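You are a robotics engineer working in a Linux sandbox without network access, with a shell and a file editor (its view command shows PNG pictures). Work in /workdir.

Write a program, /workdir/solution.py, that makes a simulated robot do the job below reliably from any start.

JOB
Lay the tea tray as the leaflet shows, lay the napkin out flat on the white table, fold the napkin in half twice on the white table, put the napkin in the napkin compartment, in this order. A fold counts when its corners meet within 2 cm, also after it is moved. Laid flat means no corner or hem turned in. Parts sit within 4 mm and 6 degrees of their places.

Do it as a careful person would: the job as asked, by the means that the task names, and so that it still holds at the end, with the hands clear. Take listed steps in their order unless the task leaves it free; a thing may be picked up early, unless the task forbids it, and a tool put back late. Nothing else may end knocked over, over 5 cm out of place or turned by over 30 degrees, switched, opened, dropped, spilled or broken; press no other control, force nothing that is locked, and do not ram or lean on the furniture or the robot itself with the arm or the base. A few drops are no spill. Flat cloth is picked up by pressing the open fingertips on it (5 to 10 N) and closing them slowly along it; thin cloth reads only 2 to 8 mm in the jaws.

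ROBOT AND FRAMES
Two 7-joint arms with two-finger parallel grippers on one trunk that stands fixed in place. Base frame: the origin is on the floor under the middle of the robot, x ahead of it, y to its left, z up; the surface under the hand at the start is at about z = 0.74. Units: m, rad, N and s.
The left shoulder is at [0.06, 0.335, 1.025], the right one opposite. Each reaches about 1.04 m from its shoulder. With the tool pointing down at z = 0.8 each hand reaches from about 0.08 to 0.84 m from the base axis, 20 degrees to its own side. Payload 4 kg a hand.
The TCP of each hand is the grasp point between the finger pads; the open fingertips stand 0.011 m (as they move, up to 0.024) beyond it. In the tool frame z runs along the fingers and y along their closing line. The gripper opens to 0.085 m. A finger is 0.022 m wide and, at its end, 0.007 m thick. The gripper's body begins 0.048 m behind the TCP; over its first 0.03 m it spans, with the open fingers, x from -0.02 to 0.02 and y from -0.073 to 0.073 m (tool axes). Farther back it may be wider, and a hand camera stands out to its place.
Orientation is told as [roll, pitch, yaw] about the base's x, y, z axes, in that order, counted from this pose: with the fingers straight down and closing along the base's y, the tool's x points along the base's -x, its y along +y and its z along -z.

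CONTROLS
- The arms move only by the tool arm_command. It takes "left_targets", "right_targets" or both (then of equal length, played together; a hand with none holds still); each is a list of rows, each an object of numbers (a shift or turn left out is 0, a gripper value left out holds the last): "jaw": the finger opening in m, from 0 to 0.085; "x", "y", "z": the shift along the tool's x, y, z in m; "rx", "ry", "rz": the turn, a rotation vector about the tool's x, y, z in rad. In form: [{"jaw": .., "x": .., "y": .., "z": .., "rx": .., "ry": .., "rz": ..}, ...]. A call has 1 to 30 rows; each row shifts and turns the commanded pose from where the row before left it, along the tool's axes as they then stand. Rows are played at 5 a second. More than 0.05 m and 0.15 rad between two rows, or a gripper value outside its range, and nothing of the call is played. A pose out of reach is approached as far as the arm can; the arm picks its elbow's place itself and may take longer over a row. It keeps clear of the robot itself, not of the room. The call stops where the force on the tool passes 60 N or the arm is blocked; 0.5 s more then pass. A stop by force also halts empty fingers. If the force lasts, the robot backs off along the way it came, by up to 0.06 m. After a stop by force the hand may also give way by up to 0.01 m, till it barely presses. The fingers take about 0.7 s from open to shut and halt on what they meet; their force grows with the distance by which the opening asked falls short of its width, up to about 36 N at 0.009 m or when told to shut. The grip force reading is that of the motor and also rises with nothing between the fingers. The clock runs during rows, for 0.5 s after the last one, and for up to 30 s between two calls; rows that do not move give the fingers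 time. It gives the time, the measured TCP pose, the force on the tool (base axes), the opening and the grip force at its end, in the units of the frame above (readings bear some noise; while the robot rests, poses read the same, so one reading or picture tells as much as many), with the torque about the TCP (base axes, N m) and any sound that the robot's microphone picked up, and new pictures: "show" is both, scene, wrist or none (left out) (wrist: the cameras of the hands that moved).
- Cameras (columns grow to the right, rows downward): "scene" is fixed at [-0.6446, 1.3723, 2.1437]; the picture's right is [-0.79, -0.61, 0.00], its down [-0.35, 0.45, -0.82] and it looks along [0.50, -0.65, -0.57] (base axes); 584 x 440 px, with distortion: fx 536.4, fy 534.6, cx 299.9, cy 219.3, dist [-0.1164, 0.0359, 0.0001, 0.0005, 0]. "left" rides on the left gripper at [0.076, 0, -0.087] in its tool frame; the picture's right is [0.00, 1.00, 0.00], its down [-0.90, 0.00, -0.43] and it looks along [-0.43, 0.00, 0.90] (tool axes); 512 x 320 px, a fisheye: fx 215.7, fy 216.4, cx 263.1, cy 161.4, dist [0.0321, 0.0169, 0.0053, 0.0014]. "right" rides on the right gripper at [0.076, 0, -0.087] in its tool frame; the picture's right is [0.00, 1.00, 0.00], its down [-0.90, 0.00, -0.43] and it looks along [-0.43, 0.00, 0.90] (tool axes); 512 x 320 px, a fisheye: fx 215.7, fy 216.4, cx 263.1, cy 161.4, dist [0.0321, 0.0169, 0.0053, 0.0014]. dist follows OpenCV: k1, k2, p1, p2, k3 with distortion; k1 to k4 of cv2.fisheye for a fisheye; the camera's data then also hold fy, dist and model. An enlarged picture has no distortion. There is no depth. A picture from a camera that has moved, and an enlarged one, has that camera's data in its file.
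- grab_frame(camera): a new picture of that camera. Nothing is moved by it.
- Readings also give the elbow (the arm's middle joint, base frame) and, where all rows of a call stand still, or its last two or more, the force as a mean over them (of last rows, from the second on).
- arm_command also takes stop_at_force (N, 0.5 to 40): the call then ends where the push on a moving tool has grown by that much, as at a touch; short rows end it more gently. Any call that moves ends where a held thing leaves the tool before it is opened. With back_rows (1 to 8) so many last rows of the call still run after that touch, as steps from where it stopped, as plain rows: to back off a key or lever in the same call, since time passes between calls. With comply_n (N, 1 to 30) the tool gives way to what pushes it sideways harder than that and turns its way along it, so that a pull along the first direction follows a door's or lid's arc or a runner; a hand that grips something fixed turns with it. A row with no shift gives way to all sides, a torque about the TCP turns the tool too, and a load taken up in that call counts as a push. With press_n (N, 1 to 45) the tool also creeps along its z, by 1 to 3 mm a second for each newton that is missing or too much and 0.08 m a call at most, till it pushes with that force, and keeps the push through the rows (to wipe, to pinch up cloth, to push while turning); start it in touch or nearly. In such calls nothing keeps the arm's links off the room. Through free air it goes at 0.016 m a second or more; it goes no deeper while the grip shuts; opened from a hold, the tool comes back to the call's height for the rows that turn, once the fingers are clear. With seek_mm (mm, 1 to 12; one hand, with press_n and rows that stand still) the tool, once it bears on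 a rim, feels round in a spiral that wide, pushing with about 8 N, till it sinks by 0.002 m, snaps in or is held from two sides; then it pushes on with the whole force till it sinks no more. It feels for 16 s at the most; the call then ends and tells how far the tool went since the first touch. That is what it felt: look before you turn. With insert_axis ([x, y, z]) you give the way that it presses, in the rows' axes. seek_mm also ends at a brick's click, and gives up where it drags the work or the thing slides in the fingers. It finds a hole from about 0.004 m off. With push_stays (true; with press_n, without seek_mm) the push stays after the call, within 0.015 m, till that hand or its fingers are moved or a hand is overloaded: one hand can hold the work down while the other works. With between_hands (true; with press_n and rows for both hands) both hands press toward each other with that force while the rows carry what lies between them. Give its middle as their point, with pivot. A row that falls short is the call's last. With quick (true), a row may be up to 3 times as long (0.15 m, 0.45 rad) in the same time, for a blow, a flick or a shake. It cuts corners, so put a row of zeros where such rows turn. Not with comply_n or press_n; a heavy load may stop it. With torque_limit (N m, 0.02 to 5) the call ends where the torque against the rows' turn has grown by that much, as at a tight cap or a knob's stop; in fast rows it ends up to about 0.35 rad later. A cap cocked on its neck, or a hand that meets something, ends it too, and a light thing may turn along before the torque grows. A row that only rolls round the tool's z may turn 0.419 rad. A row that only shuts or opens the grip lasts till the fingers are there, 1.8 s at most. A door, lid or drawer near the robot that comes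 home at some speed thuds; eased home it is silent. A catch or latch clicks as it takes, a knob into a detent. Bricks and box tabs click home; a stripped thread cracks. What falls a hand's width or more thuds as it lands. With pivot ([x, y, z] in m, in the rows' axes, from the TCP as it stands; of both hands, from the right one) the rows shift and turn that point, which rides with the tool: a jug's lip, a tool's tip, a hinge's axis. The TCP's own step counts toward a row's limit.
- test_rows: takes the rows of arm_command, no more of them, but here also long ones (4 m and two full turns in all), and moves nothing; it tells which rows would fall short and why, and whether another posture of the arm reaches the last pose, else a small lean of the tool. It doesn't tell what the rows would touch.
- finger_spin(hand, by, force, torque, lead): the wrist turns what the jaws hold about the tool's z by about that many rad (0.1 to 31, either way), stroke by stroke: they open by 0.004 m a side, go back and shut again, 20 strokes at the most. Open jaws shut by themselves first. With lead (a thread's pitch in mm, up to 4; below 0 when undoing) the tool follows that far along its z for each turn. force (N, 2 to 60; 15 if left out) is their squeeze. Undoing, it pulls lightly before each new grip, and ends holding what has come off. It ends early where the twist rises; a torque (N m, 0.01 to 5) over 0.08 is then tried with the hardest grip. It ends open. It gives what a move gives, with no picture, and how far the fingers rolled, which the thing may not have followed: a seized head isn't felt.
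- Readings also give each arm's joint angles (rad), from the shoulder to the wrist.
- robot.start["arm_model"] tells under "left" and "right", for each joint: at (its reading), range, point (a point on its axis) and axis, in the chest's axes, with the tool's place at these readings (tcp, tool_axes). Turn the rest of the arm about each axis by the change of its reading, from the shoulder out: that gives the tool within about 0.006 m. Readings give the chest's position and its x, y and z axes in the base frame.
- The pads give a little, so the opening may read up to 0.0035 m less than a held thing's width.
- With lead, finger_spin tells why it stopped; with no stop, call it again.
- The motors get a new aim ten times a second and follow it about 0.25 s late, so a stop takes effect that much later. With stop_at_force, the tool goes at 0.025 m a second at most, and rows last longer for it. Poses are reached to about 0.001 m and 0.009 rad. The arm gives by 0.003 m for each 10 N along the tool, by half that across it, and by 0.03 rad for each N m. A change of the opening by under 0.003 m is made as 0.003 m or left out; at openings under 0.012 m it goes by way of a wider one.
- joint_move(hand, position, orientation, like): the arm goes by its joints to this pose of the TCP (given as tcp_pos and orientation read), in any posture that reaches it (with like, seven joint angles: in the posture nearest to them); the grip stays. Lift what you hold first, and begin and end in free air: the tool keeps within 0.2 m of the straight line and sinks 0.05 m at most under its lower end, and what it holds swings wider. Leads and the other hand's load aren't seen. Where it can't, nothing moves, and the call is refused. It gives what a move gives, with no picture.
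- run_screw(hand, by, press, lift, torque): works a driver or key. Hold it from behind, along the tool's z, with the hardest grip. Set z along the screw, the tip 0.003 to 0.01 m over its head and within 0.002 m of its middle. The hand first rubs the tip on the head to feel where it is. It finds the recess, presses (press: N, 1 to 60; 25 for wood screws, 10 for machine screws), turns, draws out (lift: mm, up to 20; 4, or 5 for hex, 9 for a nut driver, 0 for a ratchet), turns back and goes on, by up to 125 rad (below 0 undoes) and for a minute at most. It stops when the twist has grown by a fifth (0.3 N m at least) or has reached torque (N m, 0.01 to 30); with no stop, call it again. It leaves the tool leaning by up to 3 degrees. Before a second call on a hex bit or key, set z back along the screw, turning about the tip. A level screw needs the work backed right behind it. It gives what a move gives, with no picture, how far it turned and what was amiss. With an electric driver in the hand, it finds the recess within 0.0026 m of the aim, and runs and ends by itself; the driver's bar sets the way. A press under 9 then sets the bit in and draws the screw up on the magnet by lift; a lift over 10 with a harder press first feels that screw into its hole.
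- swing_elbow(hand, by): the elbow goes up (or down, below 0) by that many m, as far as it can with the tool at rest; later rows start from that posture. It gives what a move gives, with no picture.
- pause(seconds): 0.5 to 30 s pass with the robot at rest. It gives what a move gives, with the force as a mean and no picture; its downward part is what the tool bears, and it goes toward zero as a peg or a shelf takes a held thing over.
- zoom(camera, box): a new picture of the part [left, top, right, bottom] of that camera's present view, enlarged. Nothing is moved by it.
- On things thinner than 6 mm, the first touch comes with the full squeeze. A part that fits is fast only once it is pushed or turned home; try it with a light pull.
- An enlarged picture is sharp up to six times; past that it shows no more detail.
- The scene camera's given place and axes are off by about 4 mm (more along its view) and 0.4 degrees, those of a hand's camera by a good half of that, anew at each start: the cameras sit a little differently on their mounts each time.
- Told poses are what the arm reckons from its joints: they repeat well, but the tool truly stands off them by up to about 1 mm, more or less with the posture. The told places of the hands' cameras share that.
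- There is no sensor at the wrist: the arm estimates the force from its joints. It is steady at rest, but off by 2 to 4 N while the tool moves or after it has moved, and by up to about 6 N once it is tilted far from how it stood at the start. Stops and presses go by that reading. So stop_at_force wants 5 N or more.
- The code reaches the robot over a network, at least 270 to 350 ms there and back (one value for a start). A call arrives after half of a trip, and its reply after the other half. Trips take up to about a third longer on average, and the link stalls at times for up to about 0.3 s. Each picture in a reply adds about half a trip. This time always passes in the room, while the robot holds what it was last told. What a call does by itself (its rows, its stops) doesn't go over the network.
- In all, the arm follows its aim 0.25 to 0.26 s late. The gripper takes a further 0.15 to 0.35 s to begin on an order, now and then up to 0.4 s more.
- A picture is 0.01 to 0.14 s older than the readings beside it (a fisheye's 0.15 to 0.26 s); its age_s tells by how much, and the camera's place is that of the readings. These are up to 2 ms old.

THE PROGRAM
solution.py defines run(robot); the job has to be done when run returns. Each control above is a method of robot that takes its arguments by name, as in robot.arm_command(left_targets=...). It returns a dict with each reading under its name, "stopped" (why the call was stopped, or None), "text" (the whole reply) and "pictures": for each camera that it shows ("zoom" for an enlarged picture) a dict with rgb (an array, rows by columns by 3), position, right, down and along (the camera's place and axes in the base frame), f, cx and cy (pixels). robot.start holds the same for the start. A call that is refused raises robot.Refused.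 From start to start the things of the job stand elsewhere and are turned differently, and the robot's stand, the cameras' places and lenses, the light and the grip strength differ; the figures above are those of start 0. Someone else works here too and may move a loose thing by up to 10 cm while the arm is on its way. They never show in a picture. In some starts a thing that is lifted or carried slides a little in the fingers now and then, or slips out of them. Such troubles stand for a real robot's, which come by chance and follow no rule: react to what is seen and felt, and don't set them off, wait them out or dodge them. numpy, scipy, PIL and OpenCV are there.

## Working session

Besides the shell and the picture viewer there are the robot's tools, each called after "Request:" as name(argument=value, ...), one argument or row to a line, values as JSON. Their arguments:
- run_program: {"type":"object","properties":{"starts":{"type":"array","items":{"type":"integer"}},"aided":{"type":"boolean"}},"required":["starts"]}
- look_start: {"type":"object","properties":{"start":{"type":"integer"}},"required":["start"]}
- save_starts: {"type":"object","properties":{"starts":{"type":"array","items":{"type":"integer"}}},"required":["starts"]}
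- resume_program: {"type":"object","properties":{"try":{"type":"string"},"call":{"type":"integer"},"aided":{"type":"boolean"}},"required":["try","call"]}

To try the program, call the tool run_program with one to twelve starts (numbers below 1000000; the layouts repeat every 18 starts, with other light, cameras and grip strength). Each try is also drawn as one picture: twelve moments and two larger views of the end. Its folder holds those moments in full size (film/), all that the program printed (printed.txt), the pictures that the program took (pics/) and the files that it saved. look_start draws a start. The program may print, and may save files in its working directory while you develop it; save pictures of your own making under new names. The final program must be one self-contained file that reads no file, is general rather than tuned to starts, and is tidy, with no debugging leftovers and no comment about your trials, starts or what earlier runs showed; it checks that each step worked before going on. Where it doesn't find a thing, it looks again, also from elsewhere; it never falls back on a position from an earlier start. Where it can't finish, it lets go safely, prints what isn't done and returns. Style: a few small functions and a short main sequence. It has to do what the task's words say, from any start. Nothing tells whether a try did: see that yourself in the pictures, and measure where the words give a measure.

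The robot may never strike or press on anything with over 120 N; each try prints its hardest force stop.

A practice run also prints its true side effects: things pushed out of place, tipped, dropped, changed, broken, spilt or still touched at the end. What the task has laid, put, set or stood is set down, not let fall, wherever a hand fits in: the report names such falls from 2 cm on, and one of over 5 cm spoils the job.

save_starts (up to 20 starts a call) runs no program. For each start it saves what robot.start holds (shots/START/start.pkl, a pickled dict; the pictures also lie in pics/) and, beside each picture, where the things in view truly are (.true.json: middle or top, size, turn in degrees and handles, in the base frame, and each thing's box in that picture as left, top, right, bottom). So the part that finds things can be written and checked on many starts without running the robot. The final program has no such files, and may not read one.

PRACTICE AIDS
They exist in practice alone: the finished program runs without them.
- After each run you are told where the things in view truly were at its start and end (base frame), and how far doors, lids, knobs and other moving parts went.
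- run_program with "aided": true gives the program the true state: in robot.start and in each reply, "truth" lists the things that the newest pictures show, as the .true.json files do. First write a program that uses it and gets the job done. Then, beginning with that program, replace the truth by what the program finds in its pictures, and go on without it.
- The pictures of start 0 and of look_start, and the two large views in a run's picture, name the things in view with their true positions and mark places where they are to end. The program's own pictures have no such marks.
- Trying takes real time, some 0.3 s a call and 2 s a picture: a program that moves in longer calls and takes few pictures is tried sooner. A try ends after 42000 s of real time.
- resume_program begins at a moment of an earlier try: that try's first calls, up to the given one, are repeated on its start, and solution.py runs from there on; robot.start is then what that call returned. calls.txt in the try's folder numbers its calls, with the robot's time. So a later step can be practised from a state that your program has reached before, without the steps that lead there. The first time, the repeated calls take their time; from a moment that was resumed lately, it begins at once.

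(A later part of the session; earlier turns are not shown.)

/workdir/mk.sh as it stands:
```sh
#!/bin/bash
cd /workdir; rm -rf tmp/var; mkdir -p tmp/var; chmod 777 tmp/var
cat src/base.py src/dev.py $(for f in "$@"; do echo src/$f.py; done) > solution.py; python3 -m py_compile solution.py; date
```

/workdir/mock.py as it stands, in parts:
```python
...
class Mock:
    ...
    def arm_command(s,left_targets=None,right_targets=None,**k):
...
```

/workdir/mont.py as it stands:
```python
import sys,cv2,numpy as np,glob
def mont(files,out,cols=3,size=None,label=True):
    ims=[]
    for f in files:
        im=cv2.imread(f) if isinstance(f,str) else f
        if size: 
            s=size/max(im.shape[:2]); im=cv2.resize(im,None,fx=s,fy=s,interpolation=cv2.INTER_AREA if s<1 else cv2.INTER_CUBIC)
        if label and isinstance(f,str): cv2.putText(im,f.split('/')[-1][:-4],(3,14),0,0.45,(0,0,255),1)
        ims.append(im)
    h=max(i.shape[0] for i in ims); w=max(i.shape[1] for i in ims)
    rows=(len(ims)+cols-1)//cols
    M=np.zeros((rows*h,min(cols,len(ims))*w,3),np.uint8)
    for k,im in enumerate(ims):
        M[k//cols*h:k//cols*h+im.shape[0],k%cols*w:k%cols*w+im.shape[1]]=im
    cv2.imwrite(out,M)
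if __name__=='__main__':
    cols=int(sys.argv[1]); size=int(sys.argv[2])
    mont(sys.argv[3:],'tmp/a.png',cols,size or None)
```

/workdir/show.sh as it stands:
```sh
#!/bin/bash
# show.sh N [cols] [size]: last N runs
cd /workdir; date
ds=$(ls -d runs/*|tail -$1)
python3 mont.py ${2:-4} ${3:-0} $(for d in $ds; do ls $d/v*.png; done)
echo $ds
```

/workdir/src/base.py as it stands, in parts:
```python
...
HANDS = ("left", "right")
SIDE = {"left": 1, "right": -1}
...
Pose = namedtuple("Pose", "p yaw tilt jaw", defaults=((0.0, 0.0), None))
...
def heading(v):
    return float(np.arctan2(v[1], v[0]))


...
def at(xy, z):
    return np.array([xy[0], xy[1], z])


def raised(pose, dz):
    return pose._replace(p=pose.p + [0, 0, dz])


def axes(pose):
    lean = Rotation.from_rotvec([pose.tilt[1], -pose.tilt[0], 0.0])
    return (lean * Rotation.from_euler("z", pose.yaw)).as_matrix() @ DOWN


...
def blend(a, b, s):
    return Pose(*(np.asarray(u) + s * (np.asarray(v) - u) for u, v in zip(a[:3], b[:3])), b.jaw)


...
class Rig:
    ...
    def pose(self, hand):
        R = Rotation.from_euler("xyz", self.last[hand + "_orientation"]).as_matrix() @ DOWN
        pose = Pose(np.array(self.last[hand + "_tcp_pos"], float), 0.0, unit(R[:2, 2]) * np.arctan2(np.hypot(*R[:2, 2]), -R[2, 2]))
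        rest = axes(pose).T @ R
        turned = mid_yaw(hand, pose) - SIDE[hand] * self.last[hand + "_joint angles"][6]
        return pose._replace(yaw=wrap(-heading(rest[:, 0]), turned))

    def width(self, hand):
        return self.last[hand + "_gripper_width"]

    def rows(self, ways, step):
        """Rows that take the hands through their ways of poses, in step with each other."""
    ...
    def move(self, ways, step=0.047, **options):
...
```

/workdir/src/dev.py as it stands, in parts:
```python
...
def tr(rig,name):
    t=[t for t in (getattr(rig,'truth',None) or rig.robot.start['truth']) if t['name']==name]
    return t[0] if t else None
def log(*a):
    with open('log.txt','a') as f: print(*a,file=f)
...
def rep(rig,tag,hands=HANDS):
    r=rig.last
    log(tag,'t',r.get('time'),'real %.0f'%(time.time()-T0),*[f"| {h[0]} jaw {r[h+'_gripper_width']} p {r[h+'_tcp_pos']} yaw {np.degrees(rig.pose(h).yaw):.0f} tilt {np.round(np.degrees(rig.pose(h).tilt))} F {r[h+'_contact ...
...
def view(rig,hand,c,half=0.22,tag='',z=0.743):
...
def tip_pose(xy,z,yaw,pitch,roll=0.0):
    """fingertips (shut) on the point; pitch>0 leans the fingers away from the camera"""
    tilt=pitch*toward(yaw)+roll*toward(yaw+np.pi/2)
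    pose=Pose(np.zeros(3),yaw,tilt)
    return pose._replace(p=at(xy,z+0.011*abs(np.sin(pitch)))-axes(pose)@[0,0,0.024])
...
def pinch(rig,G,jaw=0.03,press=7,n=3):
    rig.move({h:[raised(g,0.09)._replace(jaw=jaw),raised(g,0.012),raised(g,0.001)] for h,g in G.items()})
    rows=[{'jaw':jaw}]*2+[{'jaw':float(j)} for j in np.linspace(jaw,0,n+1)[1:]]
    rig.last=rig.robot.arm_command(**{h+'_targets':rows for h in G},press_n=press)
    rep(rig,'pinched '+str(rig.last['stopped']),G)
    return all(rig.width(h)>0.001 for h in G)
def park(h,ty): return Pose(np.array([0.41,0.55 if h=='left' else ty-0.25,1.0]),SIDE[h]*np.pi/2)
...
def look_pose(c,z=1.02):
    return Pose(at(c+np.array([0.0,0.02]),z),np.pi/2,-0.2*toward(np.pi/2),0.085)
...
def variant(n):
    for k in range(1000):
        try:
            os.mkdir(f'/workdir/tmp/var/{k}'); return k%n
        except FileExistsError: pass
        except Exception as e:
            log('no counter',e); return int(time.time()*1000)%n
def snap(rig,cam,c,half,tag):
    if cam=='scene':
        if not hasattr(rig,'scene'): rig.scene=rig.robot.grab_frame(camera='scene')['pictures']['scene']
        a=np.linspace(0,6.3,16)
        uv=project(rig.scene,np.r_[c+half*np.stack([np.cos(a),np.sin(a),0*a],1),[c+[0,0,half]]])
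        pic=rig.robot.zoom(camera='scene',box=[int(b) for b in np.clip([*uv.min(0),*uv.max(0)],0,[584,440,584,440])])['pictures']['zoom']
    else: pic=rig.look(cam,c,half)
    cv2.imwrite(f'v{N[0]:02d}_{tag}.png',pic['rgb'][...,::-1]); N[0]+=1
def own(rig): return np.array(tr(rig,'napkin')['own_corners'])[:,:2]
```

Request:
resume_program(
  try="008_start12",
  call=12,
  aided=true,
)

```text
start 12: the program ran to its end; ended at 77 s after 14 calls; force stops 0; side effects: none; picture: runs/010_start12/film.png
truly, at the start (base frame, m): coaster middle [0.543, -0.565, 0.748], turned -109.0 degrees; teacup middle [0.568, -0.47, 0.773], turned 114.0 degrees; teacup cover middle [0.372, -0.51, 0.753], turned 176.0 degrees; sugar pot middle [0.716, -0.43, 0.761], turned 135.0 degrees; sugar pot lid middle [0.648, -0.561, 0.753], turned 82.0 degrees; creamer middle [0.4, -0.396, 0.766], turned -74.0 degrees; napkin middle [0.49, 0.098, 0.764], its own corners [[0.541, 0.122, 0.741], [0.493, 0.183, 0.76], [0.429, 0.166, 0.743], [0.544, 0.082, 0.757]], 21% lying open; white table top [0.645, -0.03, 0.74], turned 90.0 degrees; napkin compartment top [0.445, -0.23, 0.746], turned -90.0 degrees; tea tray middle [0.505, -0.23, 0.749], turned -90.0 degrees; leaflet middle [0.842, -0.164, 0.873], turned -93.0 degrees
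truly, at the end (base frame, m): coaster middle [0.543, -0.565, 0.748], turned -109.0 degrees; teacup middle [0.568, -0.47, 0.773], turned 114.0 degrees; teacup cover middle [0.372, -0.51, 0.753], turned 176.0 degrees; sugar pot middle [0.716, -0.43, 0.761], turned 135.0 degrees; sugar pot lid middle [0.648, -0.561, 0.753], turned 82.0 degrees; creamer middle [0.4, -0.396, 0.766], turned -74.0 degrees; napkin middle [0.416, 0.067, 0.743], its own corners [[0.372, -0.064, 0.741], [0.388, 0.209, 0.741], [0.433, 0.188, 0.744], [0.383, -0.055, 0.751]], 43% lying open; white table top [0.645, -0.03, 0.74], turned 90.0 degrees; napkin compartment top [0.445, -0.23, 0.746], turned -90.0 degrees; tea tray middle [0.505, -0.23, 0.749], turned -90.0 degrees; leaflet middle [0.842, -0.164, 0.873], turned -93.0 degrees
```

```bash
cd /workdir; cat runs/009*/log.txt runs/010*/log.txt | cut -c1-260; ./show.sh 2 6 270; ls tmp/var
```

```text
variant 0
  VIEW 0 flat [[0.372, -0.059, 0.741], [0.366, 0.215, 0.741], [0.639, 0.219, 0.741], [0.644, -0.05, 0.741]] 0.98 top 0.748
pinched None t 66.3 real 258 | l jaw 0.0016 p [0.6252, 0.2028, 0.7657] yaw 225 tilt [ 0. -0.] F [1.9, 0.3, 6.2] | r jaw 0.0008 p [0.6311, -0.0336, 0.7651] yaw -225 tilt [0. 0.] F [1.4, -0.5, 6.8]
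over t 71.3 real 285 | l jaw 0.0016 p [0.3807, 0.1989, 0.7806] yaw 225 tilt [0. 0.] F [0.5, 1.1, 1.0] | r jaw 0.0004 p [0.3872, -0.0428, 0.782] yaw -225 tilt [-0. -0.] F [0.9, 0.4, -0.6]
  VIEW 5 fold [[0.387, -0.064, 0.741], [0.37, 0.21, 0.741], [0.377, 0.202, 0.767], [0.604, 0.076, 0.741]] 0.59 top 0.771
end t 79.7 real 314 | l jaw 0.0852 p [0.5062, 0.0994, 0.9793] yaw 90 tilt [ -0. -11.] F [0.4, 2.9, -0.8] | r jaw 0.0295 p [0.4102, -0.2799, 1.0001] yaw -90 tilt [ 0. -0.] F [0.5, 1.5, -0.3]
variant 1
  VIEW 0 flat [[0.372, -0.059, 0.741], [0.366, 0.215, 0.741], [0.639, 0.219, 0.741], [0.644, -0.05, 0.741]] 0.98 top 0.748
pinched None t 63.6 real 58 | l jaw 0.0019 p [0.6324, 0.2, 0.7657] yaw 180 tilt [ 0. -0.] F [1.8, -2.3, 6.7] | r jaw 0.0024 p [0.6368, -0.03, 0.7652] yaw -180 tilt [0. 1.] F [0.8, 3.7, 7.7]
  SHORT right 0.0082 [0.527, 1.049, 0.14, 0.976, -0.141, 1.126, -0.394] []
STOPPED stopped in row 9 (left hand): the held thing left the tool; the commanded pose is now the measured one
over t 68.4 real 89 | l jaw 0.0 p [0.3759, 0.201, 0.7829] yaw 180 tilt [-0.  0.] F [0.6, 0.7, 0.2] | r jaw 0.0024 p [0.3801, -0.0426, 0.7822] yaw -180 tilt [ 0. -0.] F [1.0, 0.7, 0.8]
  VIEW 5 fold [[0.372, -0.064, 0.741], [0.388, 0.209, 0.741], [0.433, 0.188, 0.744], [0.383, -0.055, 0.751]] 0.43 top 0.763
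end t 76.1 real 125 | l jaw 0.0852 p [0.5054, 0.0997, 0.9789] yaw 90 tilt [ -0. -11.] F [1.2, 1.7, -0.2] | r jaw 0.0304 p [0.4102, -0.2792, 1.0005] yaw -90 tilt [ 0. -0.] F [1.5, 0.6, -0.5]
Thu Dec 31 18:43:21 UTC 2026
runs/009_start12 runs/010_start12
0
1
```

View /workdir/tmp/a.png

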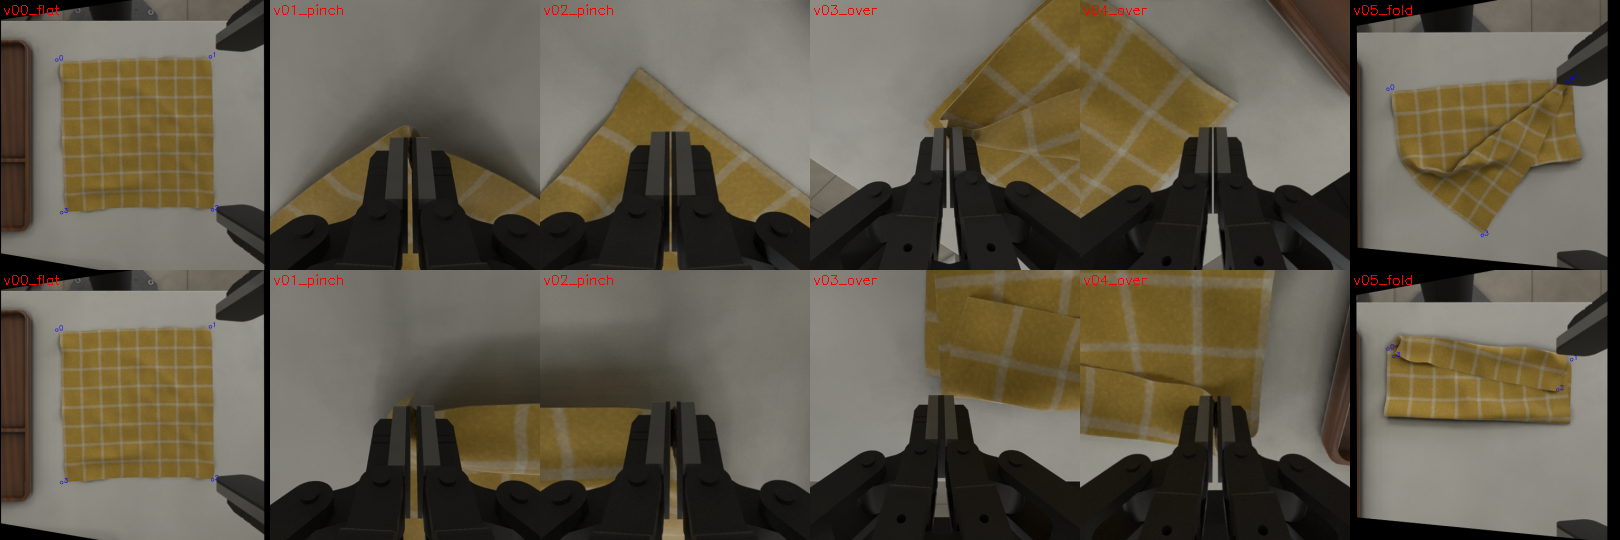

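```bash
cd /workdir; ls runs/010_start12/pics runs/010_start12/film | head -50; python3 mont.py 3 512 runs/010_start12/v04_over.png $(ls runs/010_start12/pics/*zoom*.png | tail -1) $(ls runs/008_start12/pics/*zoom*.png | head -1)
```

```text
runs/010_start12/film:
00_50s.png
01_50s.png
02_56s.png
03_56s.png
04_64s.png
05_64s.png
06_69s.png
07_69s.png
08_76s.png
09_76s.png
10_77s.png
11_77s.png

runs/010_start12/pics:
020_zoom.json
020_zoom.png
021_zoom.json
021_zoom.png
028_zoom.json
028_zoom.png
029_zoom.json
029_zoom.png
031_zoom.json
031_zoom.png
033_zoom.json
033_zoom.png
038_zoom.json
038_zoom.png
```

View /workdir/tmp/a.png

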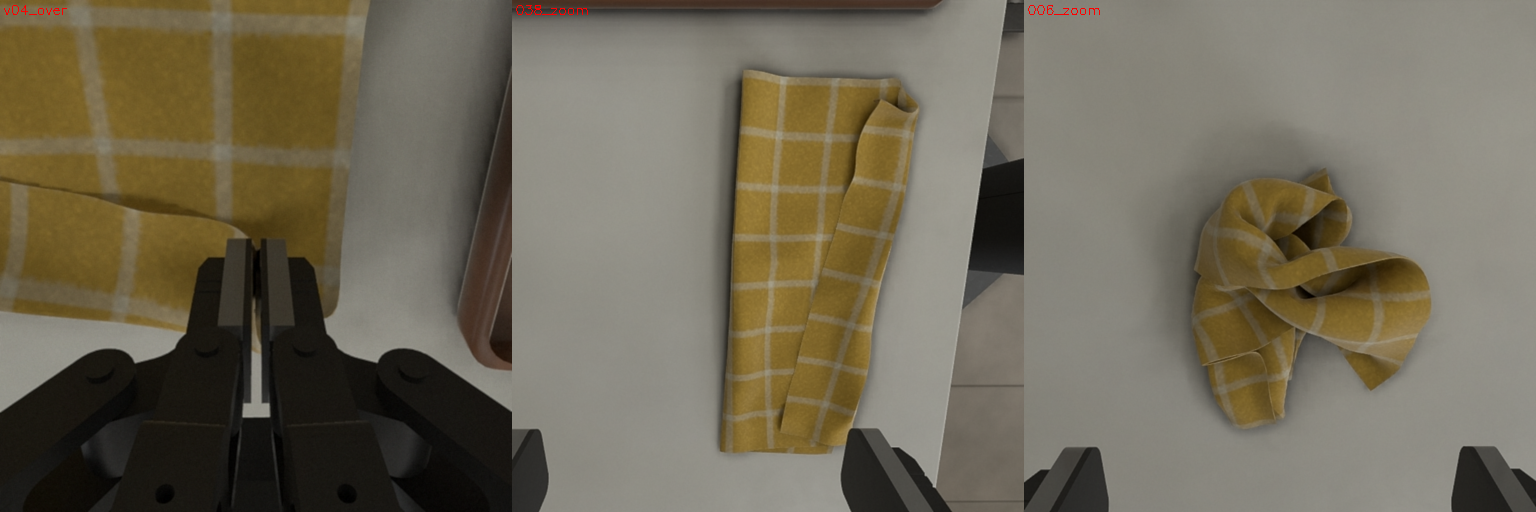

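```bash
cd /workdir; cat > src/e6.py <<'EOF'
def run(robot):
    rig = Rig(robot)
    v=variant(3); log('variant',v)
    c=np.array([0.505,0.08])
    C=np.array([[0.372, -0.059], [0.366, 0.215], [0.639, 0.219], [0.644, -0.05]])
    src={'left':C[2],'right':C[3]}; dst={'left':C[1],'right':C[0]}
    G={};D={}
    ins,jaw,lean=[((0.010,0.016),0.03,0.45),((0.019,0.016),0.03,0.45),((0.012,0.016),0.036,0.0)][v]
    for h in HANDS:
        s=SIDE[h]
        yaw={'left':np.pi*1.5,'right':-np.pi/2}[h]
        G[h]=tip_pose(src[h]-[ins[0],s*ins[1]],0.741,yaw,0)
        D[h]=tip_pose(dst[h]+[0.012,-s*(ins[1]+0.002)],0.755,yaw,0,lean)
    rig.move({h:[raised(G[h],0.15)] for h in HANDS})
    pinch(rig,G,jaw)
    rig.move({h:[raised(rig.pose(h),0.03)] for h in HANDS})
    for h in HANDS: snap(rig,h,G[h].p,0.05,'pinch')
    def arc(h,t):
        p=blend(G[h],D[h],(1-np.cos(t))/2)
        return p._replace(p=p.p+[0,-SIDE[h]*0.004*np.sin(t),0.085*np.sin(t)])
    rig.move({h:[arc(h,t) for t in np.linspace(0.5,np.pi,9)] for h in HANDS})
    rep(rig,'over')
    for h in HANDS: snap(rig,h,D[h].p+[0.02,0,-0.01],0.06,'over')
    rig.move({h:[D[h]._replace(jaw=0.02),D[h]._replace(p=D[h].p+[-0.02,0,0.03]),D[h]._replace(p=D[h].p+[-0.02,0,0.08],tilt=np.zeros(2))] for h in HANDS})
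    rig.move({'left':[look_pose(c-[0.05,0],0.98)],'right':[park('right',-0.03)]})
    view(rig,'left',c-[0.05,0],0.17,'fold')
    rep(rig,'end')
EOF
./mk.sh e6
```

```text
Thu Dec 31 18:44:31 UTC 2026
```

Request:
resume_program(
  try="008_start12",
  call=12,
  aided=true,
)

```text
start 12: the program ran to its end; ended at 85 s after 12 calls; force stops 0; side effects: none; picture: runs/011_start12/film.png
truly, at the start (base frame, m): coaster middle [0.543, -0.565, 0.748], turned -109.0 degrees; teacup middle [0.568, -0.47, 0.773], turned 114.0 degrees; teacup cover middle [0.372, -0.51, 0.753], turned 176.0 degrees; sugar pot middle [0.716, -0.43, 0.761], turned 135.0 degrees; sugar pot lid middle [0.648, -0.561, 0.753], turned 82.0 degrees; creamer middle [0.4, -0.396, 0.766], turned -74.0 degrees; napkin middle [0.49, 0.098, 0.764], its own corners [[0.541, 0.122, 0.741], [0.493, 0.183, 0.76], [0.429, 0.166, 0.743], [0.544, 0.082, 0.757]], 21% lying open; white table top [0.645, -0.03, 0.74], turned 90.0 degrees; napkin compartment top [0.445, -0.23, 0.746], turned -90.0 degrees; tea tray middle [0.505, -0.23, 0.749], turned -90.0 degrees; leaflet middle [0.842, -0.164, 0.873], turned -93.0 degrees
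truly, at the end (base frame, m): coaster middle [0.543, -0.565, 0.748], turned -109.0 degrees; teacup middle [0.568, -0.47, 0.773], turned 114.0 degrees; teacup cover middle [0.372, -0.51, 0.753], turned 176.0 degrees; sugar pot middle [0.716, -0.43, 0.761], turned 135.0 degrees; sugar pot lid middle [0.648, -0.561, 0.753], turned 82.0 degrees; creamer middle [0.4, -0.396, 0.766], turned -74.0 degrees; napkin middle [0.516, 0.082, 0.741], its own corners [[0.387, -0.06, 0.741], [0.38, 0.214, 0.741], [0.65, 0.217, 0.741], [0.654, -0.047, 0.741]], 97% lying open; white table top [0.645, -0.03, 0.74], turned 90.0 degrees; napkin compartment top [0.445, -0.23, 0.746], turned -90.0 degrees; tea tray middle [0.505, -0.23, 0.749], turned -90.0 degrees
```

Request:
resume_program(
  try="008_start12",
  call=12,
  aided=true,
)

```text
start 12: the program ran to its end; ended at 84 s after 12 calls; force stops 0; side effects: none; picture: runs/012_start12/film.png
truly, at the start (base frame, m): coaster middle [0.543, -0.565, 0.748], turned -109.0 degrees; teacup middle [0.568, -0.47, 0.773], turned 114.0 degrees; teacup cover middle [0.372, -0.51, 0.753], turned 176.0 degrees; sugar pot middle [0.716, -0.43, 0.761], turned 135.0 degrees; sugar pot lid middle [0.648, -0.561, 0.753], turned 82.0 degrees; creamer middle [0.4, -0.396, 0.766], turned -74.0 degrees; napkin middle [0.49, 0.098, 0.764], its own corners [[0.541, 0.122, 0.741], [0.493, 0.183, 0.76], [0.429, 0.166, 0.743], [0.544, 0.082, 0.757]], 21% lying open; white table top [0.645, -0.03, 0.74], turned 90.0 degrees; napkin compartment top [0.445, -0.23, 0.746], turned -90.0 degrees; tea tray middle [0.505, -0.23, 0.749], turned -90.0 degrees; leaflet middle [0.842, -0.164, 0.873], turned -93.0 degrees
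truly, at the end (base frame, m): coaster middle [0.543, -0.565, 0.748], turned -109.0 degrees; teacup middle [0.568, -0.47, 0.773], turned 114.0 degrees; teacup cover middle [0.372, -0.51, 0.753], turned 176.0 degrees; sugar pot middle [0.716, -0.43, 0.761], turned 135.0 degrees; sugar pot lid middle [0.648, -0.561, 0.753], turned 82.0 degrees; creamer middle [0.4, -0.396, 0.766], turned -74.0 degrees; napkin middle [0.431, 0.07, 0.743], its own corners [[0.401, -0.073, 0.741], [0.379, 0.2, 0.741], [0.385, 0.208, 0.745], [0.394, -0.058, 0.743]], 47% lying open; white table top [0.645, -0.03, 0.74], turned 90.0 degrees; napkin compartment top [0.445, -0.23, 0.746], turned -90.0 degrees; tea tray middle [0.505, -0.23, 0.749], turned -90.0 degrees
```

```bash
cd /workdir; for d in $(ls -d runs/*|tail -2); do cat $d/log.txt | cut -c1-260; done; ./show.sh 2 5 320
```

```text
variant 0
pinched None t 70.0 real 73 | l jaw 0.0 p [0.6286, 0.2016, 0.7656] yaw 270 tilt [-0. -0.] F [0.4, -1.0, 6.6] | r jaw 0.0012 p [0.6348, -0.0324, 0.7652] yaw -90 tilt [0. 0.] F [0.6, 1.3, 6.9]
  SHORT left 0.0361 [0.602, 0.457, -0.003, 2.529, -0.881, -0.316, -1.272] ['left hand out of reach, approached as far as the arm can: row 8 (row 8: joint 4 at its end (1 is at the shoulder); short by 0.009 m and 0.017 rad)']
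  SHORT right 0.0285 [1.344, 0.616, 0.485, 2.196, 0.583, 0.159, 0.033] ['left hand out of reach, approached as far as the arm can: row 8 (row 8: joint 4 at its end (1 is at the shoulder); short by 0.009 m and 0.017 rad)']
over t 75.6 real 88 | l jaw 0.0 p [0.3812, 0.1967, 0.81] yaw 270 tilt [25.  0.] F [2.2, 0.4, 0.8] | r jaw 0.0 p [0.3807, -0.0399, 0.8042] yaw -90 tilt [25. -0.] F [1.8, 1.1, -0.2]
  SHORT left 0.0586 [0.457, 0.48, -0.194, 2.531, -1.002, -0.396, -1.157] ['left hand out of reach, approached as far as the arm can: row 1 (row 1: joint 4 at its end (1 is at the shoulder); short by 0.033 m and 0.017 rad)']
  SHORT right 0.0821 [1.414, 0.709, 0.56, 2.232, 0.572, 0.04, -0.014] ['left hand out of reach, approached as far as the arm can: row 1 (row 1: joint 4 at its end (1 is at the shoulder); short by 0.033 m and 0.017 rad)']
  VIEW 4 fold [[0.387, -0.06, 0.741], [0.38, 0.214, 0.741], [0.65, 0.217, 0.741], [0.654, -0.047, 0.741]] 0.97 top 0.748
end t 84.4 real 103 | l jaw 0.0852 p [0.4549, 0.1004, 0.98] yaw 90 tilt [  0. -11.] F [2.3, 1.9, 0.5] | r jaw 0.0199 p [0.4104, -0.2798, 1.0005] yaw -90 tilt [0. 0.] F [0.2, 0.4, -0.6]
variant 1
pinched None t 70.2 real 70 | l jaw 0.0019 p [0.6221, 0.2032, 0.7657] yaw 270 tilt [ 1. -0.] F [1.1, -1.0, 6.9] | r jaw 0.0024 p [0.6266, -0.0328, 0.7656] yaw -90 tilt [1. 0.] F [0.9, 0.9, 6.7]
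  SHORT left 0.0369 [0.813, 0.456, 0.269, 2.531, -0.564, -0.216, -1.59] ['left hand out of reach, approached as far as the arm can: row 8 (row 8: joint 4 at its end (1 is at the shoulder); short by 0.008 m and 0.017 rad)']
  SHORT right 0.0287 [1.339, 0.613, 0.482, 2.197, 0.592, 0.155, 0.03] ['left hand out of reach, approached as far as the arm can: row 8 (row 8: joint 4 at its end (1 is at the shoulder); short by 0.008 m and 0.017 rad)']
over t 75.1 real 101 | l jaw 0.0019 p [0.3798, 0.1948, 0.8114] yaw 270 tilt [24.  0.] F [2.8, 0.4, 0.9] | r jaw 0.0019 p [0.3803, -0.0397, 0.8045] yaw -90 tilt [25.  0.] F [1.1, 1.6, 0.3]
  SHORT left 0.0577 [0.674, 0.459, 0.086, 2.529, -0.803, -0.279, -1.358] ['left hand out of reach, approached as far as the arm can: row 1 (row 1: joint 4 at its end (1 is at the shoulder); short by 0.034 m and 0.035 rad)']
  SHORT right 0.0822 [1.414, 0.71, 0.557, 2.227, 0.581, 0.049, -0.017] ['left hand out of reach, approached as far as the arm can: row 1 (row 1: joint 4 at its end (1 is at the shoulder); short by 0.034 m and 0.035 rad)']
  VIEW 4 fold [[0.401, -0.073, 0.741], [0.379, 0.2, 0.741], [0.385, 0.208, 0.745], [0.394, -0.058, 0.743]] 0.47 top 0.757
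end t 83.4 real 128 | l jaw 0.0852 p [0.454, 0.1007, 0.9796] yaw 90 tilt [  0. -11.] F [0.7, 1.0, -0.3] | r jaw 0.0199 p [0.4086, -0.2808, 0.9995] yaw -90 tilt [-0.  0.] F [-0.1, 1.3, -0.1]
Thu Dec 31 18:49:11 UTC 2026
runs/011_start12 runs/012_start12
```

View /workdir/tmp/a.png

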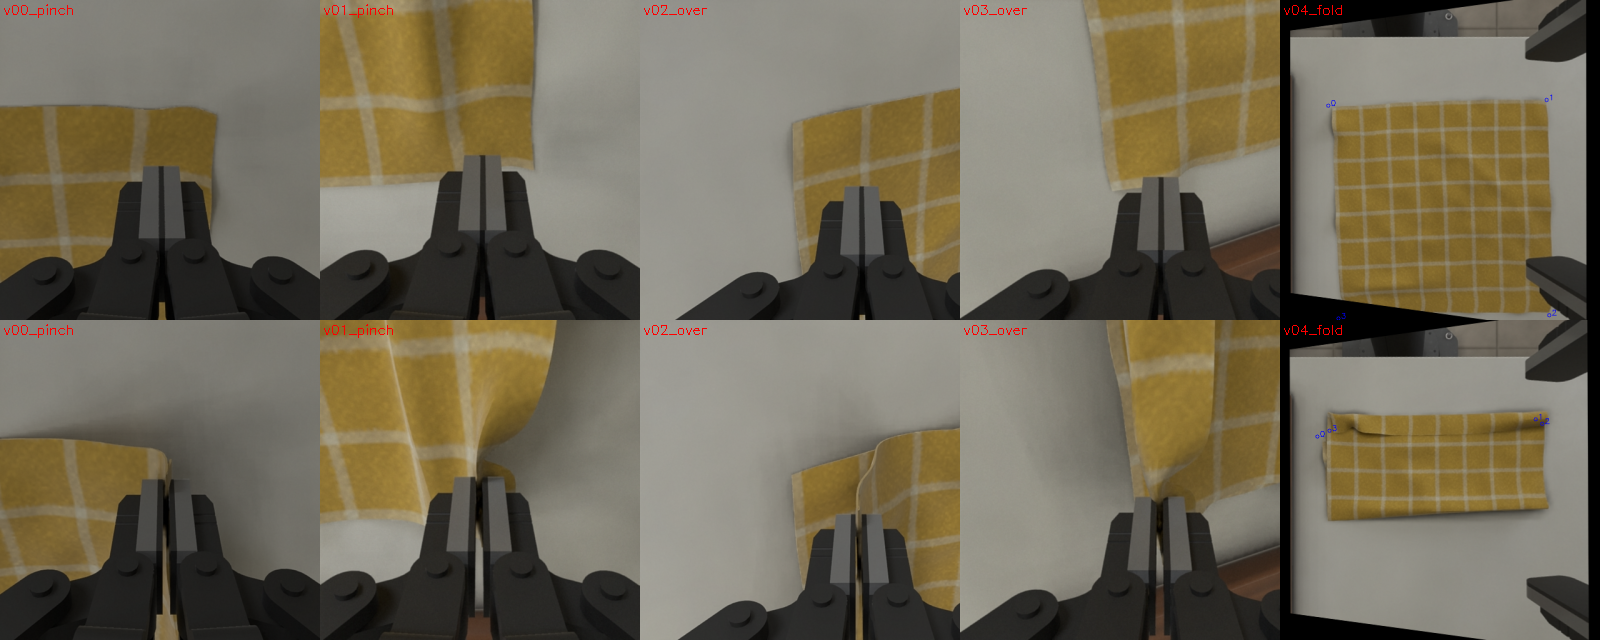

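```bash
cd /workdir; cat >> src/dev.py <<'EOF'
def epinch(rig,specs,press=7):
    """specs[h]=(edge point, inward dir, yaw, d inner finger inside, jaw, roll, pitch)"""
    G={};rows={}
    for h,(q,n,yaw,d,jaw,roll,pitch) in specs.items():
        g=tip_pose(q+n*(d-jaw/2),0.741,yaw,pitch); g=g._replace(tilt=g.tilt+roll*n,jaw=jaw); g=g._replace(p=g.p-at(n*0.024*roll,0)+[0,0,abs(roll)*(jaw/2+.007)])
        G[h]=g
        s=float(np.sign(axes(g)[:2,1]@n))
        k=8
        rows[h]=[{'z':0.0001}]*5+[{'jaw':float(j),'y':s*jaw/2/k} for j in np.linspace(jaw,0,k+1)[1:]]+[{'z':0.0001}]*2
    rig.move({h:[raised(g,0.05),raised(g,0.012),raised(g,0.001)] for h,g in G.items()})
    rig.last=rig.robot.arm_command(**{h+'_targets':r for h,r in rows.items()},press_n=press)
    rep(rig,'pinched '+str(rig.last['stopped']),G)
    return G
EOF
cat > src/e7.py <<'EOF'
def run(robot):
    rig = Rig(robot)
    c=np.array([0.505,0.08])
    C=np.array([[0.372, -0.059], [0.366, 0.215], [0.639, 0.219], [0.644, -0.05]])
    tests=[((.02,.04,.05),(.02,.04,.10)),((.02,.04,.0),(.02,.04,.17)),((.024,.02,0),(.019,.016,0)),((.014,.03,.05),(.03,.045,.05))]
    rig.move({'left':[Pose(np.array([0.5,0.22,0.9]),np.pi)],'right':[Pose(np.array([0.5,-0.08,0.9]),-np.pi)]})
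    for k,t in enumerate(tests):
        f=0.3+0.15*k
        q={'left':C[1]+f*(C[2]-C[1]),'right':C[0]+f*(C[3]-C[0])}
        log('TEST',t)
        G=epinch(rig,{h:(q[h],np.array([0,-SIDE[h]]),SIDE[h]*np.pi,*t[i],0.0) for i,h in enumerate(HANDS)})
        P={h:rig.pose(h) for h in HANDS}
        rig.move({h:[P[h]._replace(p=P[h].p+[0,-SIDE[h]*0.006,0.03])] for h in HANDS})
        log('  lifted',[rig.width(h) for h in HANDS])
        for h in HANDS: snap(rig,h,rig.pose(h).p-[0,0,0.03],0.04,f't{k}{h[0]}')
        rig.move({h:[P[h]._replace(p=P[h].p+[0,SIDE[h]*0.006,0.008]),P[h]._replace(p=P[h].p+[0,SIDE[h]*0.008,0.008],jaw=0.03),raised(P[h],0.06)] for h in HANDS})
        snap(rig,'left',at(q['left'],0.74),0.06,f'after{k}')
        C=own(rig); log(C.tolist(),tr(rig,'napkin')['lies_open'])
EOF
./mk.sh e7
```

```text
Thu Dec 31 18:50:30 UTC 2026
```

Request:
resume_program(
  try="008_start12",
  call=12,
  aided=true,
)

```text
start 12: the program ran to its end; ended at 94 s after 29 calls; force stops 0; side effects: none; picture: runs/013_start12/film.png
truly, at the start (base frame, m): coaster middle [0.543, -0.565, 0.748], turned -109.0 degrees; teacup middle [0.568, -0.47, 0.773], turned 114.0 degrees; teacup cover middle [0.372, -0.51, 0.753], turned 176.0 degrees; sugar pot middle [0.716, -0.43, 0.761], turned 135.0 degrees; sugar pot lid middle [0.648, -0.561, 0.753], turned 82.0 degrees; creamer middle [0.4, -0.396, 0.766], turned -74.0 degrees; napkin middle [0.49, 0.098, 0.764], its own corners [[0.541, 0.122, 0.741], [0.493, 0.183, 0.76], [0.429, 0.166, 0.743], [0.544, 0.082, 0.757]], 21% lying open; white table top [0.645, -0.03, 0.74], turned 90.0 degrees; napkin compartment top [0.445, -0.23, 0.746], turned -90.0 degrees; tea tray middle [0.505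, -0.23, 0.749], turned -90.0 degrees; leaflet middle [0.842, -0.164, 0.873], turned -93.0 degrees
truly, at the end (base frame, m): coaster middle [0.543, -0.565, 0.748], turned -109.0 degrees; teacup middle [0.568, -0.47, 0.773], turned 114.0 degrees; teacup cover middle [0.372, -0.51, 0.753], turned 176.0 degrees; sugar pot middle [0.716, -0.43, 0.761], turned 135.0 degrees; sugar pot lid middle [0.648, -0.561, 0.753], turned 82.0 degrees; creamer middle [0.4, -0.396, 0.766], turned -74.0 degrees; napkin middle [0.507, 0.082, 0.742], its own corners [[0.387, -0.065, 0.741], [0.369, 0.209, 0.741], [0.629, 0.226, 0.741], [0.64, -0.046, 0.741]], 94% lying open; white table top [0.645, -0.03, 0.74], turned 90.0 degrees; napkin compartment top [0.445, -0.23, 0.746], turned -90.0 degrees; tea tray middle [0.505, -0.23, 0.749], turned -90.0 degrees; leaflet middle [0.842, -0.164, 0.873], turned -93.0 degrees
```

```bash
cd /workdir; for d in $(ls -d runs/*|tail -1); do cat $d/log.txt | cut -c1-260; done; ./show.sh 1 6 260
```

```text
TEST ((0.02, 0.04, 0.05), (0.02, 0.04, 0.1))
pinched None t 59.9 real 26 | l jaw 0.0 p [0.4481, 0.1984, 0.7653] yaw 180 tilt [ 0. -3.] F [-1.1, 2.9, 7.1] | r jaw 0.0 p [0.454, -0.038, 0.7647] yaw -180 tilt [0. 6.] F [-0.2, -1.5, 8.7]
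STOPPED stopped in row 1 (left hand): the held thing left the tool; the commanded pose is now the measured one
  lifted [0.0, 0.0]
[[0.373, -0.058], [0.369, 0.214], [0.636, 0.222], [0.642, -0.051]] 0.97
TEST ((0.02, 0.04, 0.0), (0.02, 0.04, 0.17))
pinched None t 69.5 real 58 | l jaw 0.0 p [0.49, 0.1985, 0.7652] yaw 180 tilt [0. 0.] F [1.1, 3.4, 5.8] | r jaw 0.0 p [0.4942, -0.0371, 0.7644] yaw -180 tilt [-0. 10.] F [-0.8, -0.5, 4.9]
  lifted [0.0, 0.0]
[[0.375, -0.058], [0.369, 0.215], [0.636, 0.222], [0.642, -0.051]] 0.96
TEST ((0.024, 0.02, 0), (0.019, 0.016, 0))
pinched None t 79.6 real 95 | l jaw 0.0008 p [0.5307, 0.1961, 0.7654] yaw 180 tilt [ 0. -0.] F [-0.7, 4.5, 8.1] | r jaw 0.0 p [0.5361, -0.0356, 0.7651] yaw -180 tilt [0. 0.] F [0.6, -2.0, 7.1]
STOPPED stopped in row 1 (right hand): the held thing left the tool; the commanded pose is now the measured one
  lifted [0.0008, 0.0]
[[0.373, -0.056], [0.376, 0.218], [0.625, 0.227], [0.644, -0.048]] 0.94
TEST ((0.014, 0.03, 0.05), (0.03, 0.045, 0.05))
pinched None t 89.7 real 151 | l jaw 0.0 p [0.5645, 0.2122, 0.7651] yaw 180 tilt [ 0. -3.] F [0.8, 1.6, 6.7] | r jaw 0.0016 p [0.5781, -0.0208, 0.7649] yaw -180 tilt [0. 3.] F [0.7, -1.5, 8.3]
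  lifted [0.0, 0.0016]
[[0.387, -0.065], [0.369, 0.209], [0.629, 0.226], [0.64, -0.046]] 0.94
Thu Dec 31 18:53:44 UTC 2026
runs/013_start12
```

View /workdir/tmp/a.png

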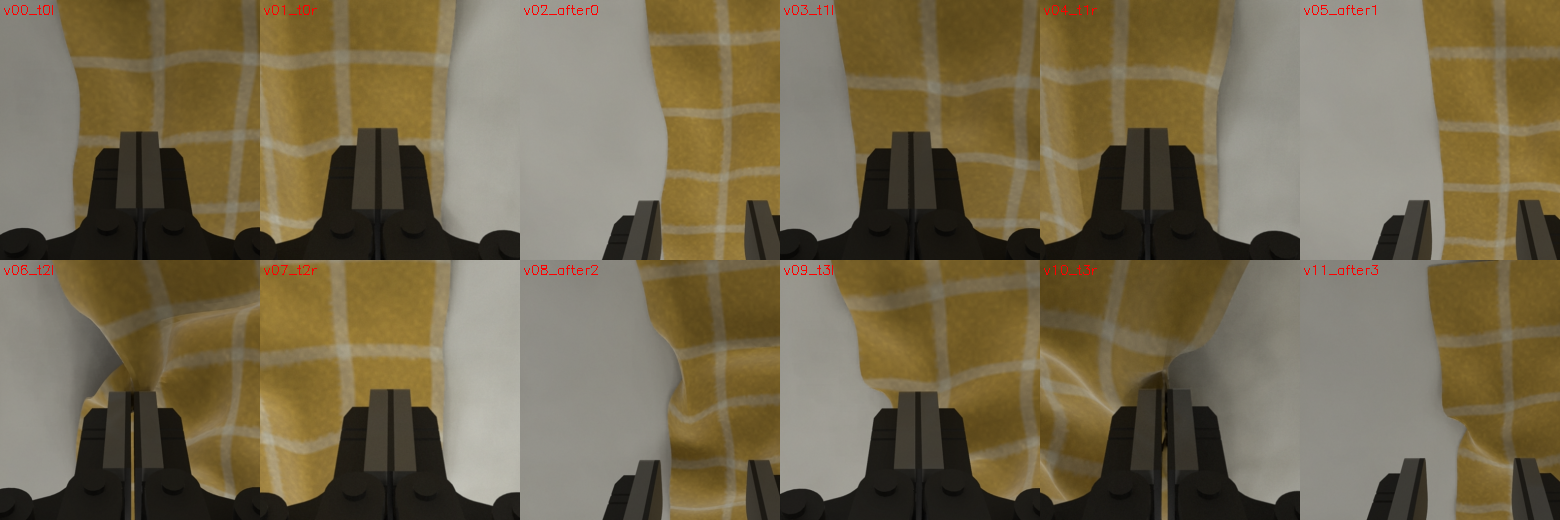

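```bash
cd /workdir; cat >> src/dev.py <<'EOF'
def pinch2(rig,G,jaw=0.04,press=7,k=8):
    rig.move({h:[raised(g,0.05)._replace(jaw=jaw),raised(g,0.012),raised(g,0.001)] for h,g in G.items()})
    rows=[{'z':0.0001}]*5+[{'jaw':float(j),'z':0.0001} for j in np.linspace(jaw,0,k+1)[1:]]+[{'z':0.0001}]*2
    rig.last=rig.robot.arm_command(**{h+'_targets':rows for h in G},press_n=press)
    rep(rig,'pinched '+str(rig.last['stopped']),G)
def drape(rig,G,hang,way,lean=0.0,back=0.0):
    def P(h,s,z,t=0.0): return G[h]._replace(p=at(G[h].p[:2]+way*(s-back),0.765+z),tilt=-way*t)
    rig.move({h:[raised(rig.pose(h),0.02),P(h,0,hang+0.01)] for h in G})
    rep(rig,'hung',G); snap(rig,'scene',at(G['left'].p,0.8),0.2,'hung')
    rig.move({h:[P(h,0.02,hang),P(h,hang*1.2,0.03,lean),P(h,hang*1.2+0.02,0.012,lean)] for h in G},step=0.03)
    rep(rig,'laid',G)
    rig.move({h:[P(h,hang*1.2+0.02,0.012,lean)._replace(jaw=0.04),P(h,hang*1.2+0.03,0.07,lean)] for h in G})
EOF
cat > src/e8.py <<'EOF'
def run(robot):
    rig = Rig(robot)
    C=np.array([[0.372, -0.059], [0.366, 0.215], [0.639, 0.219], [0.644, -0.05]])
    q={'left':(C[1]+C[2])/2-[0,0.016],'right':(C[0]+C[3])/2+[0,0.016]}
    G={h:tip_pose(q[h],0.741,SIDE[h]*np.pi/2,0) for h in HANDS}
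    G['left']=G['left']._replace(yaw=1.5*np.pi)
    rig.move({h:[raised(G[h],0.15)] for h in HANDS})
    pinch2(rig,G)
    drape(rig,G,0.12,np.array([1.0,0]),back=0.09)
    c=np.array([0.505,0.08])
    rig.move({'left':[look_pose(c,0.98)._replace(yaw=np.pi,tilt=np.array([0.2,0]))],'right':[park('right',-0.03)]})
    view(rig,'left',c,0.17,'fold1')
    C=own(rig)
    c=C.mean(0)+[0.066,0]
    G={'left':tip_pose(c,0.743,np.pi+heading(C[1]+C[2]-C[0]-C[3])-np.pi/2,0)}
    pinch2(rig,G)
    drape(rig,G,0.12,np.array([0,1.0]),back=0.05)
    rig.move({'left':[look_pose(c,0.98)._replace(yaw=np.pi,tilt=np.array([0.2,0]))]})
    view(rig,'left',c,0.14,'fold2')
EOF
./mk.sh e8
```

```text
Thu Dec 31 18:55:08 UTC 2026
```

Request:
resume_program(
  try="008_start12",
  call=12,
  aided=true,
)

```text
start 12: the program ran to its end; ended at 91 s after 18 calls; force stops 0; side effects: none; picture: runs/014_start12/film.png
truly, at the start (base frame, m): coaster middle [0.543, -0.565, 0.748], turned -109.0 degrees; teacup middle [0.568, -0.47, 0.773], turned 114.0 degrees; teacup cover middle [0.372, -0.51, 0.753], turned 176.0 degrees; sugar pot middle [0.716, -0.43, 0.761], turned 135.0 degrees; sugar pot lid middle [0.648, -0.561, 0.753], turned 82.0 degrees; creamer middle [0.4, -0.396, 0.766], turned -74.0 degrees; napkin middle [0.49, 0.098, 0.764], its own corners [[0.541, 0.122, 0.741], [0.493, 0.183, 0.76], [0.429, 0.166, 0.743], [0.544, 0.082, 0.757]], 21% lying open; white table top [0.645, -0.03, 0.74], turned 90.0 degrees; napkin compartment top [0.445, -0.23, 0.746], turned -90.0 degrees; tea tray middle [0.505, -0.23, 0.749], turned -90.0 degrees; leaflet middle [0.842, -0.164, 0.873], turned -93.0 degrees
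truly, at the end (base frame, m): coaster middle [0.543, -0.565, 0.748], turned -109.0 degrees; teacup middle [0.568, -0.47, 0.773], turned 114.0 degrees; teacup cover middle [0.372, -0.51, 0.753], turned 176.0 degrees; sugar pot middle [0.716, -0.43, 0.761], turned 135.0 degrees; sugar pot lid middle [0.648, -0.561, 0.753], turned 82.0 degrees; creamer middle [0.4, -0.396, 0.766], turned -74.0 degrees; napkin middle [0.526, 0.121, 0.752], its own corners [[0.451, 0.072, 0.742], [0.481, 0.074, 0.741], [0.528, 0.193, 0.741], [0.511, 0.006, 0.745]], 28% lying open; white table top [0.645, -0.03, 0.74], turned 90.0 degrees; napkin compartment top [0.445, -0.23, 0.746], turned -90.0 degrees; tea tray middle [0.505, -0.23, 0.749], turned -90.0 degrees; leaflet middle [0.842, -0.164, 0.873], turned -93.0 degrees
```

```bash
cd /workdir; for d in $(ls -d runs/*|tail -1); do cat $d/log.txt | cut -c1-260; done; ./show.sh 1 4 400
```

```text
pinched None t 64.2 real 42 | l jaw 0.0019 p [0.5034, 0.2013, 0.7656] yaw 270 tilt [0. 0.] F [-0.4, -0.6, 8.0] | r jaw 0.0019 p [0.5087, -0.038, 0.7653] yaw -90 tilt [0. 0.] F [1.3, 2.3, 6.8]
hung t 66.3 real 55 | l jaw 0.0019 p [0.4121, 0.2015, 0.8919] yaw 270 tilt [ 0. -0.] F [2.4, 0.6, 0.8] | r jaw 0.0019 p [0.4189, -0.0382, 0.8914] yaw -90 tilt [-0. -0.] F [-0.1, 1.6, -1.2]
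laid t 69.9 real 81 | l jaw 0.0019 p [0.5772, 0.201, 0.7776] yaw 270 tilt [ 0. -0.] F [0.4, 0.9, 1.3] | r jaw 0.0019 p [0.5817, -0.0401, 0.7767] yaw -90 tilt [-0. -0.] F [1.4, 1.0, -0.4]
  VIEW 1 fold1 [[0.466, -0.061, 0.741], [0.459, 0.213, 0.742], [0.462, 0.216, 0.741], [0.469, -0.059, 0.741]] 0.5 top 0.754
pinched None t 82.2 real 130 | l jaw 0.0016 p [0.5313, 0.0784, 0.7656] yaw 182 tilt [ 0. -0.] F [0.4, 3.3, 6.6]
hung t 83.9 real 141 | l jaw 0.0016 p [0.5293, 0.0269, 0.8909] yaw 181 tilt [-0. -0.] F [0.8, 2.5, -0.8]
laid t 86.9 real 157 | l jaw 0.0016 p [0.5294, 0.1915, 0.7763] yaw 181 tilt [-0. -0.] F [0.8, -0.1, 0.6]
  VIEW 3 fold2 [[0.451, 0.072, 0.742], [0.481, 0.074, 0.741], [0.528, 0.193, 0.741], [0.511, 0.006, 0.745]] 0.28 top 0.779
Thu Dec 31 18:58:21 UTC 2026
runs/014_start12
```

View /workdir/tmp/a.png

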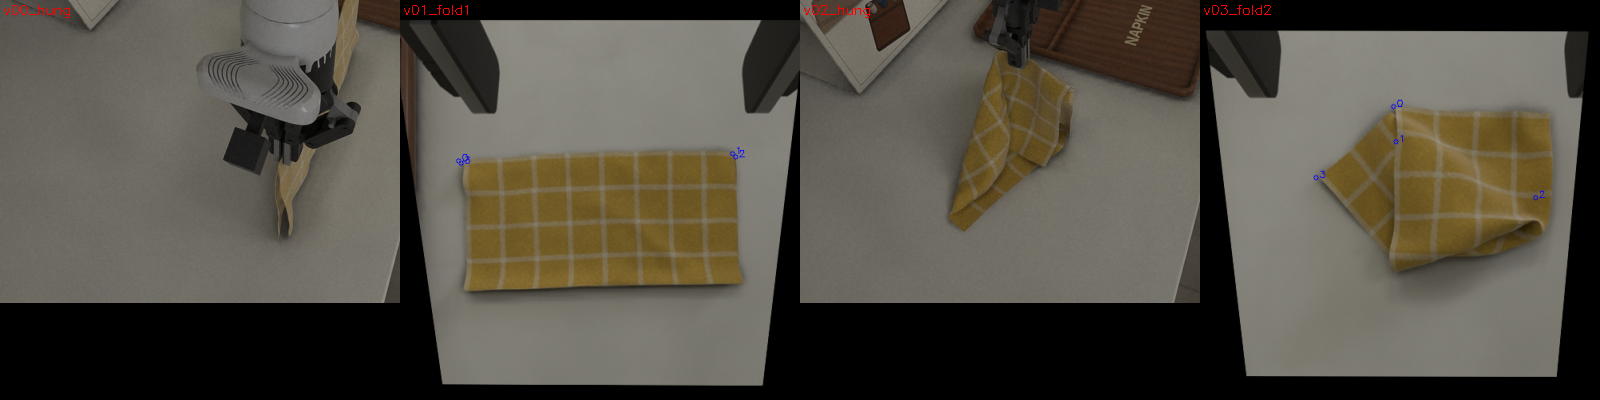

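```bash
cd /workdir; cat runs/014_start12/calls.txt | tr '\n' ';'; cat > src/e9.py <<'EOF'
def pinch3(rig,G,jaw,press,k):
    rig.move({h:[raised(g,0.05)._replace(jaw=jaw[h]),raised(g,0.012),raised(g,0.001)] for h,g in G.items()})
    rig.last=rig.robot.arm_command(**{h+'_targets':[{'z':0.0001}]*5 for h in G},press_n=press)
    rep(rig,'pressed',G)
    rig.last=rig.robot.arm_command(**{h+'_targets':[{'z':0.0001}]*3+[{'jaw':float(j),'z':0.0001} for j in np.linspace(jaw[h],0,k+1)[1:]]+[{'z':0.0001}]*2 for h in G},press_n=press)
    rep(rig,'pinched '+str(rig.last['stopped']),G)
def run(robot):
    rig = Rig(robot)
    v=variant(4); log('variant',v)
    press,k,jaw=[(20,8,{'left':.04,'right':.07}),(7,23,{'left':.04,'right':.07}),(3,8,{'left':.04,'right':.07}),(35,8,{'left':.04,'right':.07})][v]
    rig.move({'left':[Pose(np.array([0.5,0.22,0.9]),np.pi)],'right':[Pose(np.array([0.5,-0.08,0.9]),-np.pi)]})
    for x in (0.482,):
        G={'left':tip_pose([x-0.004,0.165],0.743,np.pi,0),'right':tip_pose([x,-0.012],0.743,-np.pi,0)}
        pinch3(rig,G,jaw,press,k)
        P={h:rig.pose(h) for h in HANDS}
        rig.move({h:[P[h]._replace(p=P[h].p+[0,-SIDE[h]*0.003,0.04])] for h in HANDS})
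        log('  lifted',[rig.width(h) for h in HANDS])
        snap(rig,'scene',np.array([x,0.08,0.76]),0.14,'lift')
EOF
./mk.sh e9
```

```text
1 5.8 s joint_move;2 9.9 s joint_move;3 12.5 s arm_command;4 12.8 s zoom;5 18.8 s arm_command;6 23.2 s arm_command;7 35.5 s arm_command;8 38.5 s arm_command;9 41.7 s arm_command;10 45.7 s arm_command;11 50.0 s arm_command;12 50.4 s zoom;13 56.1 s arm_command;14 58.1 s arm_command;15 64.2 s arm_command;16 66.3 s arm_command;17 66.6 s grab_frame;18 67.2 s zoom;19 69.9 s arm_command;20 71.5 s arm_command;21 75.0 s arm_command;22 75.3 s zoom;23 77.7 s arm_command;24 82.2 s arm_command;25 83.9 s arm_command;26 84.2 s zoom;27 86.9 s arm_command;28 88.3 s arm_command;29 90.3 s arm_command;30 90.6 s zoom;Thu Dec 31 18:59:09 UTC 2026
```

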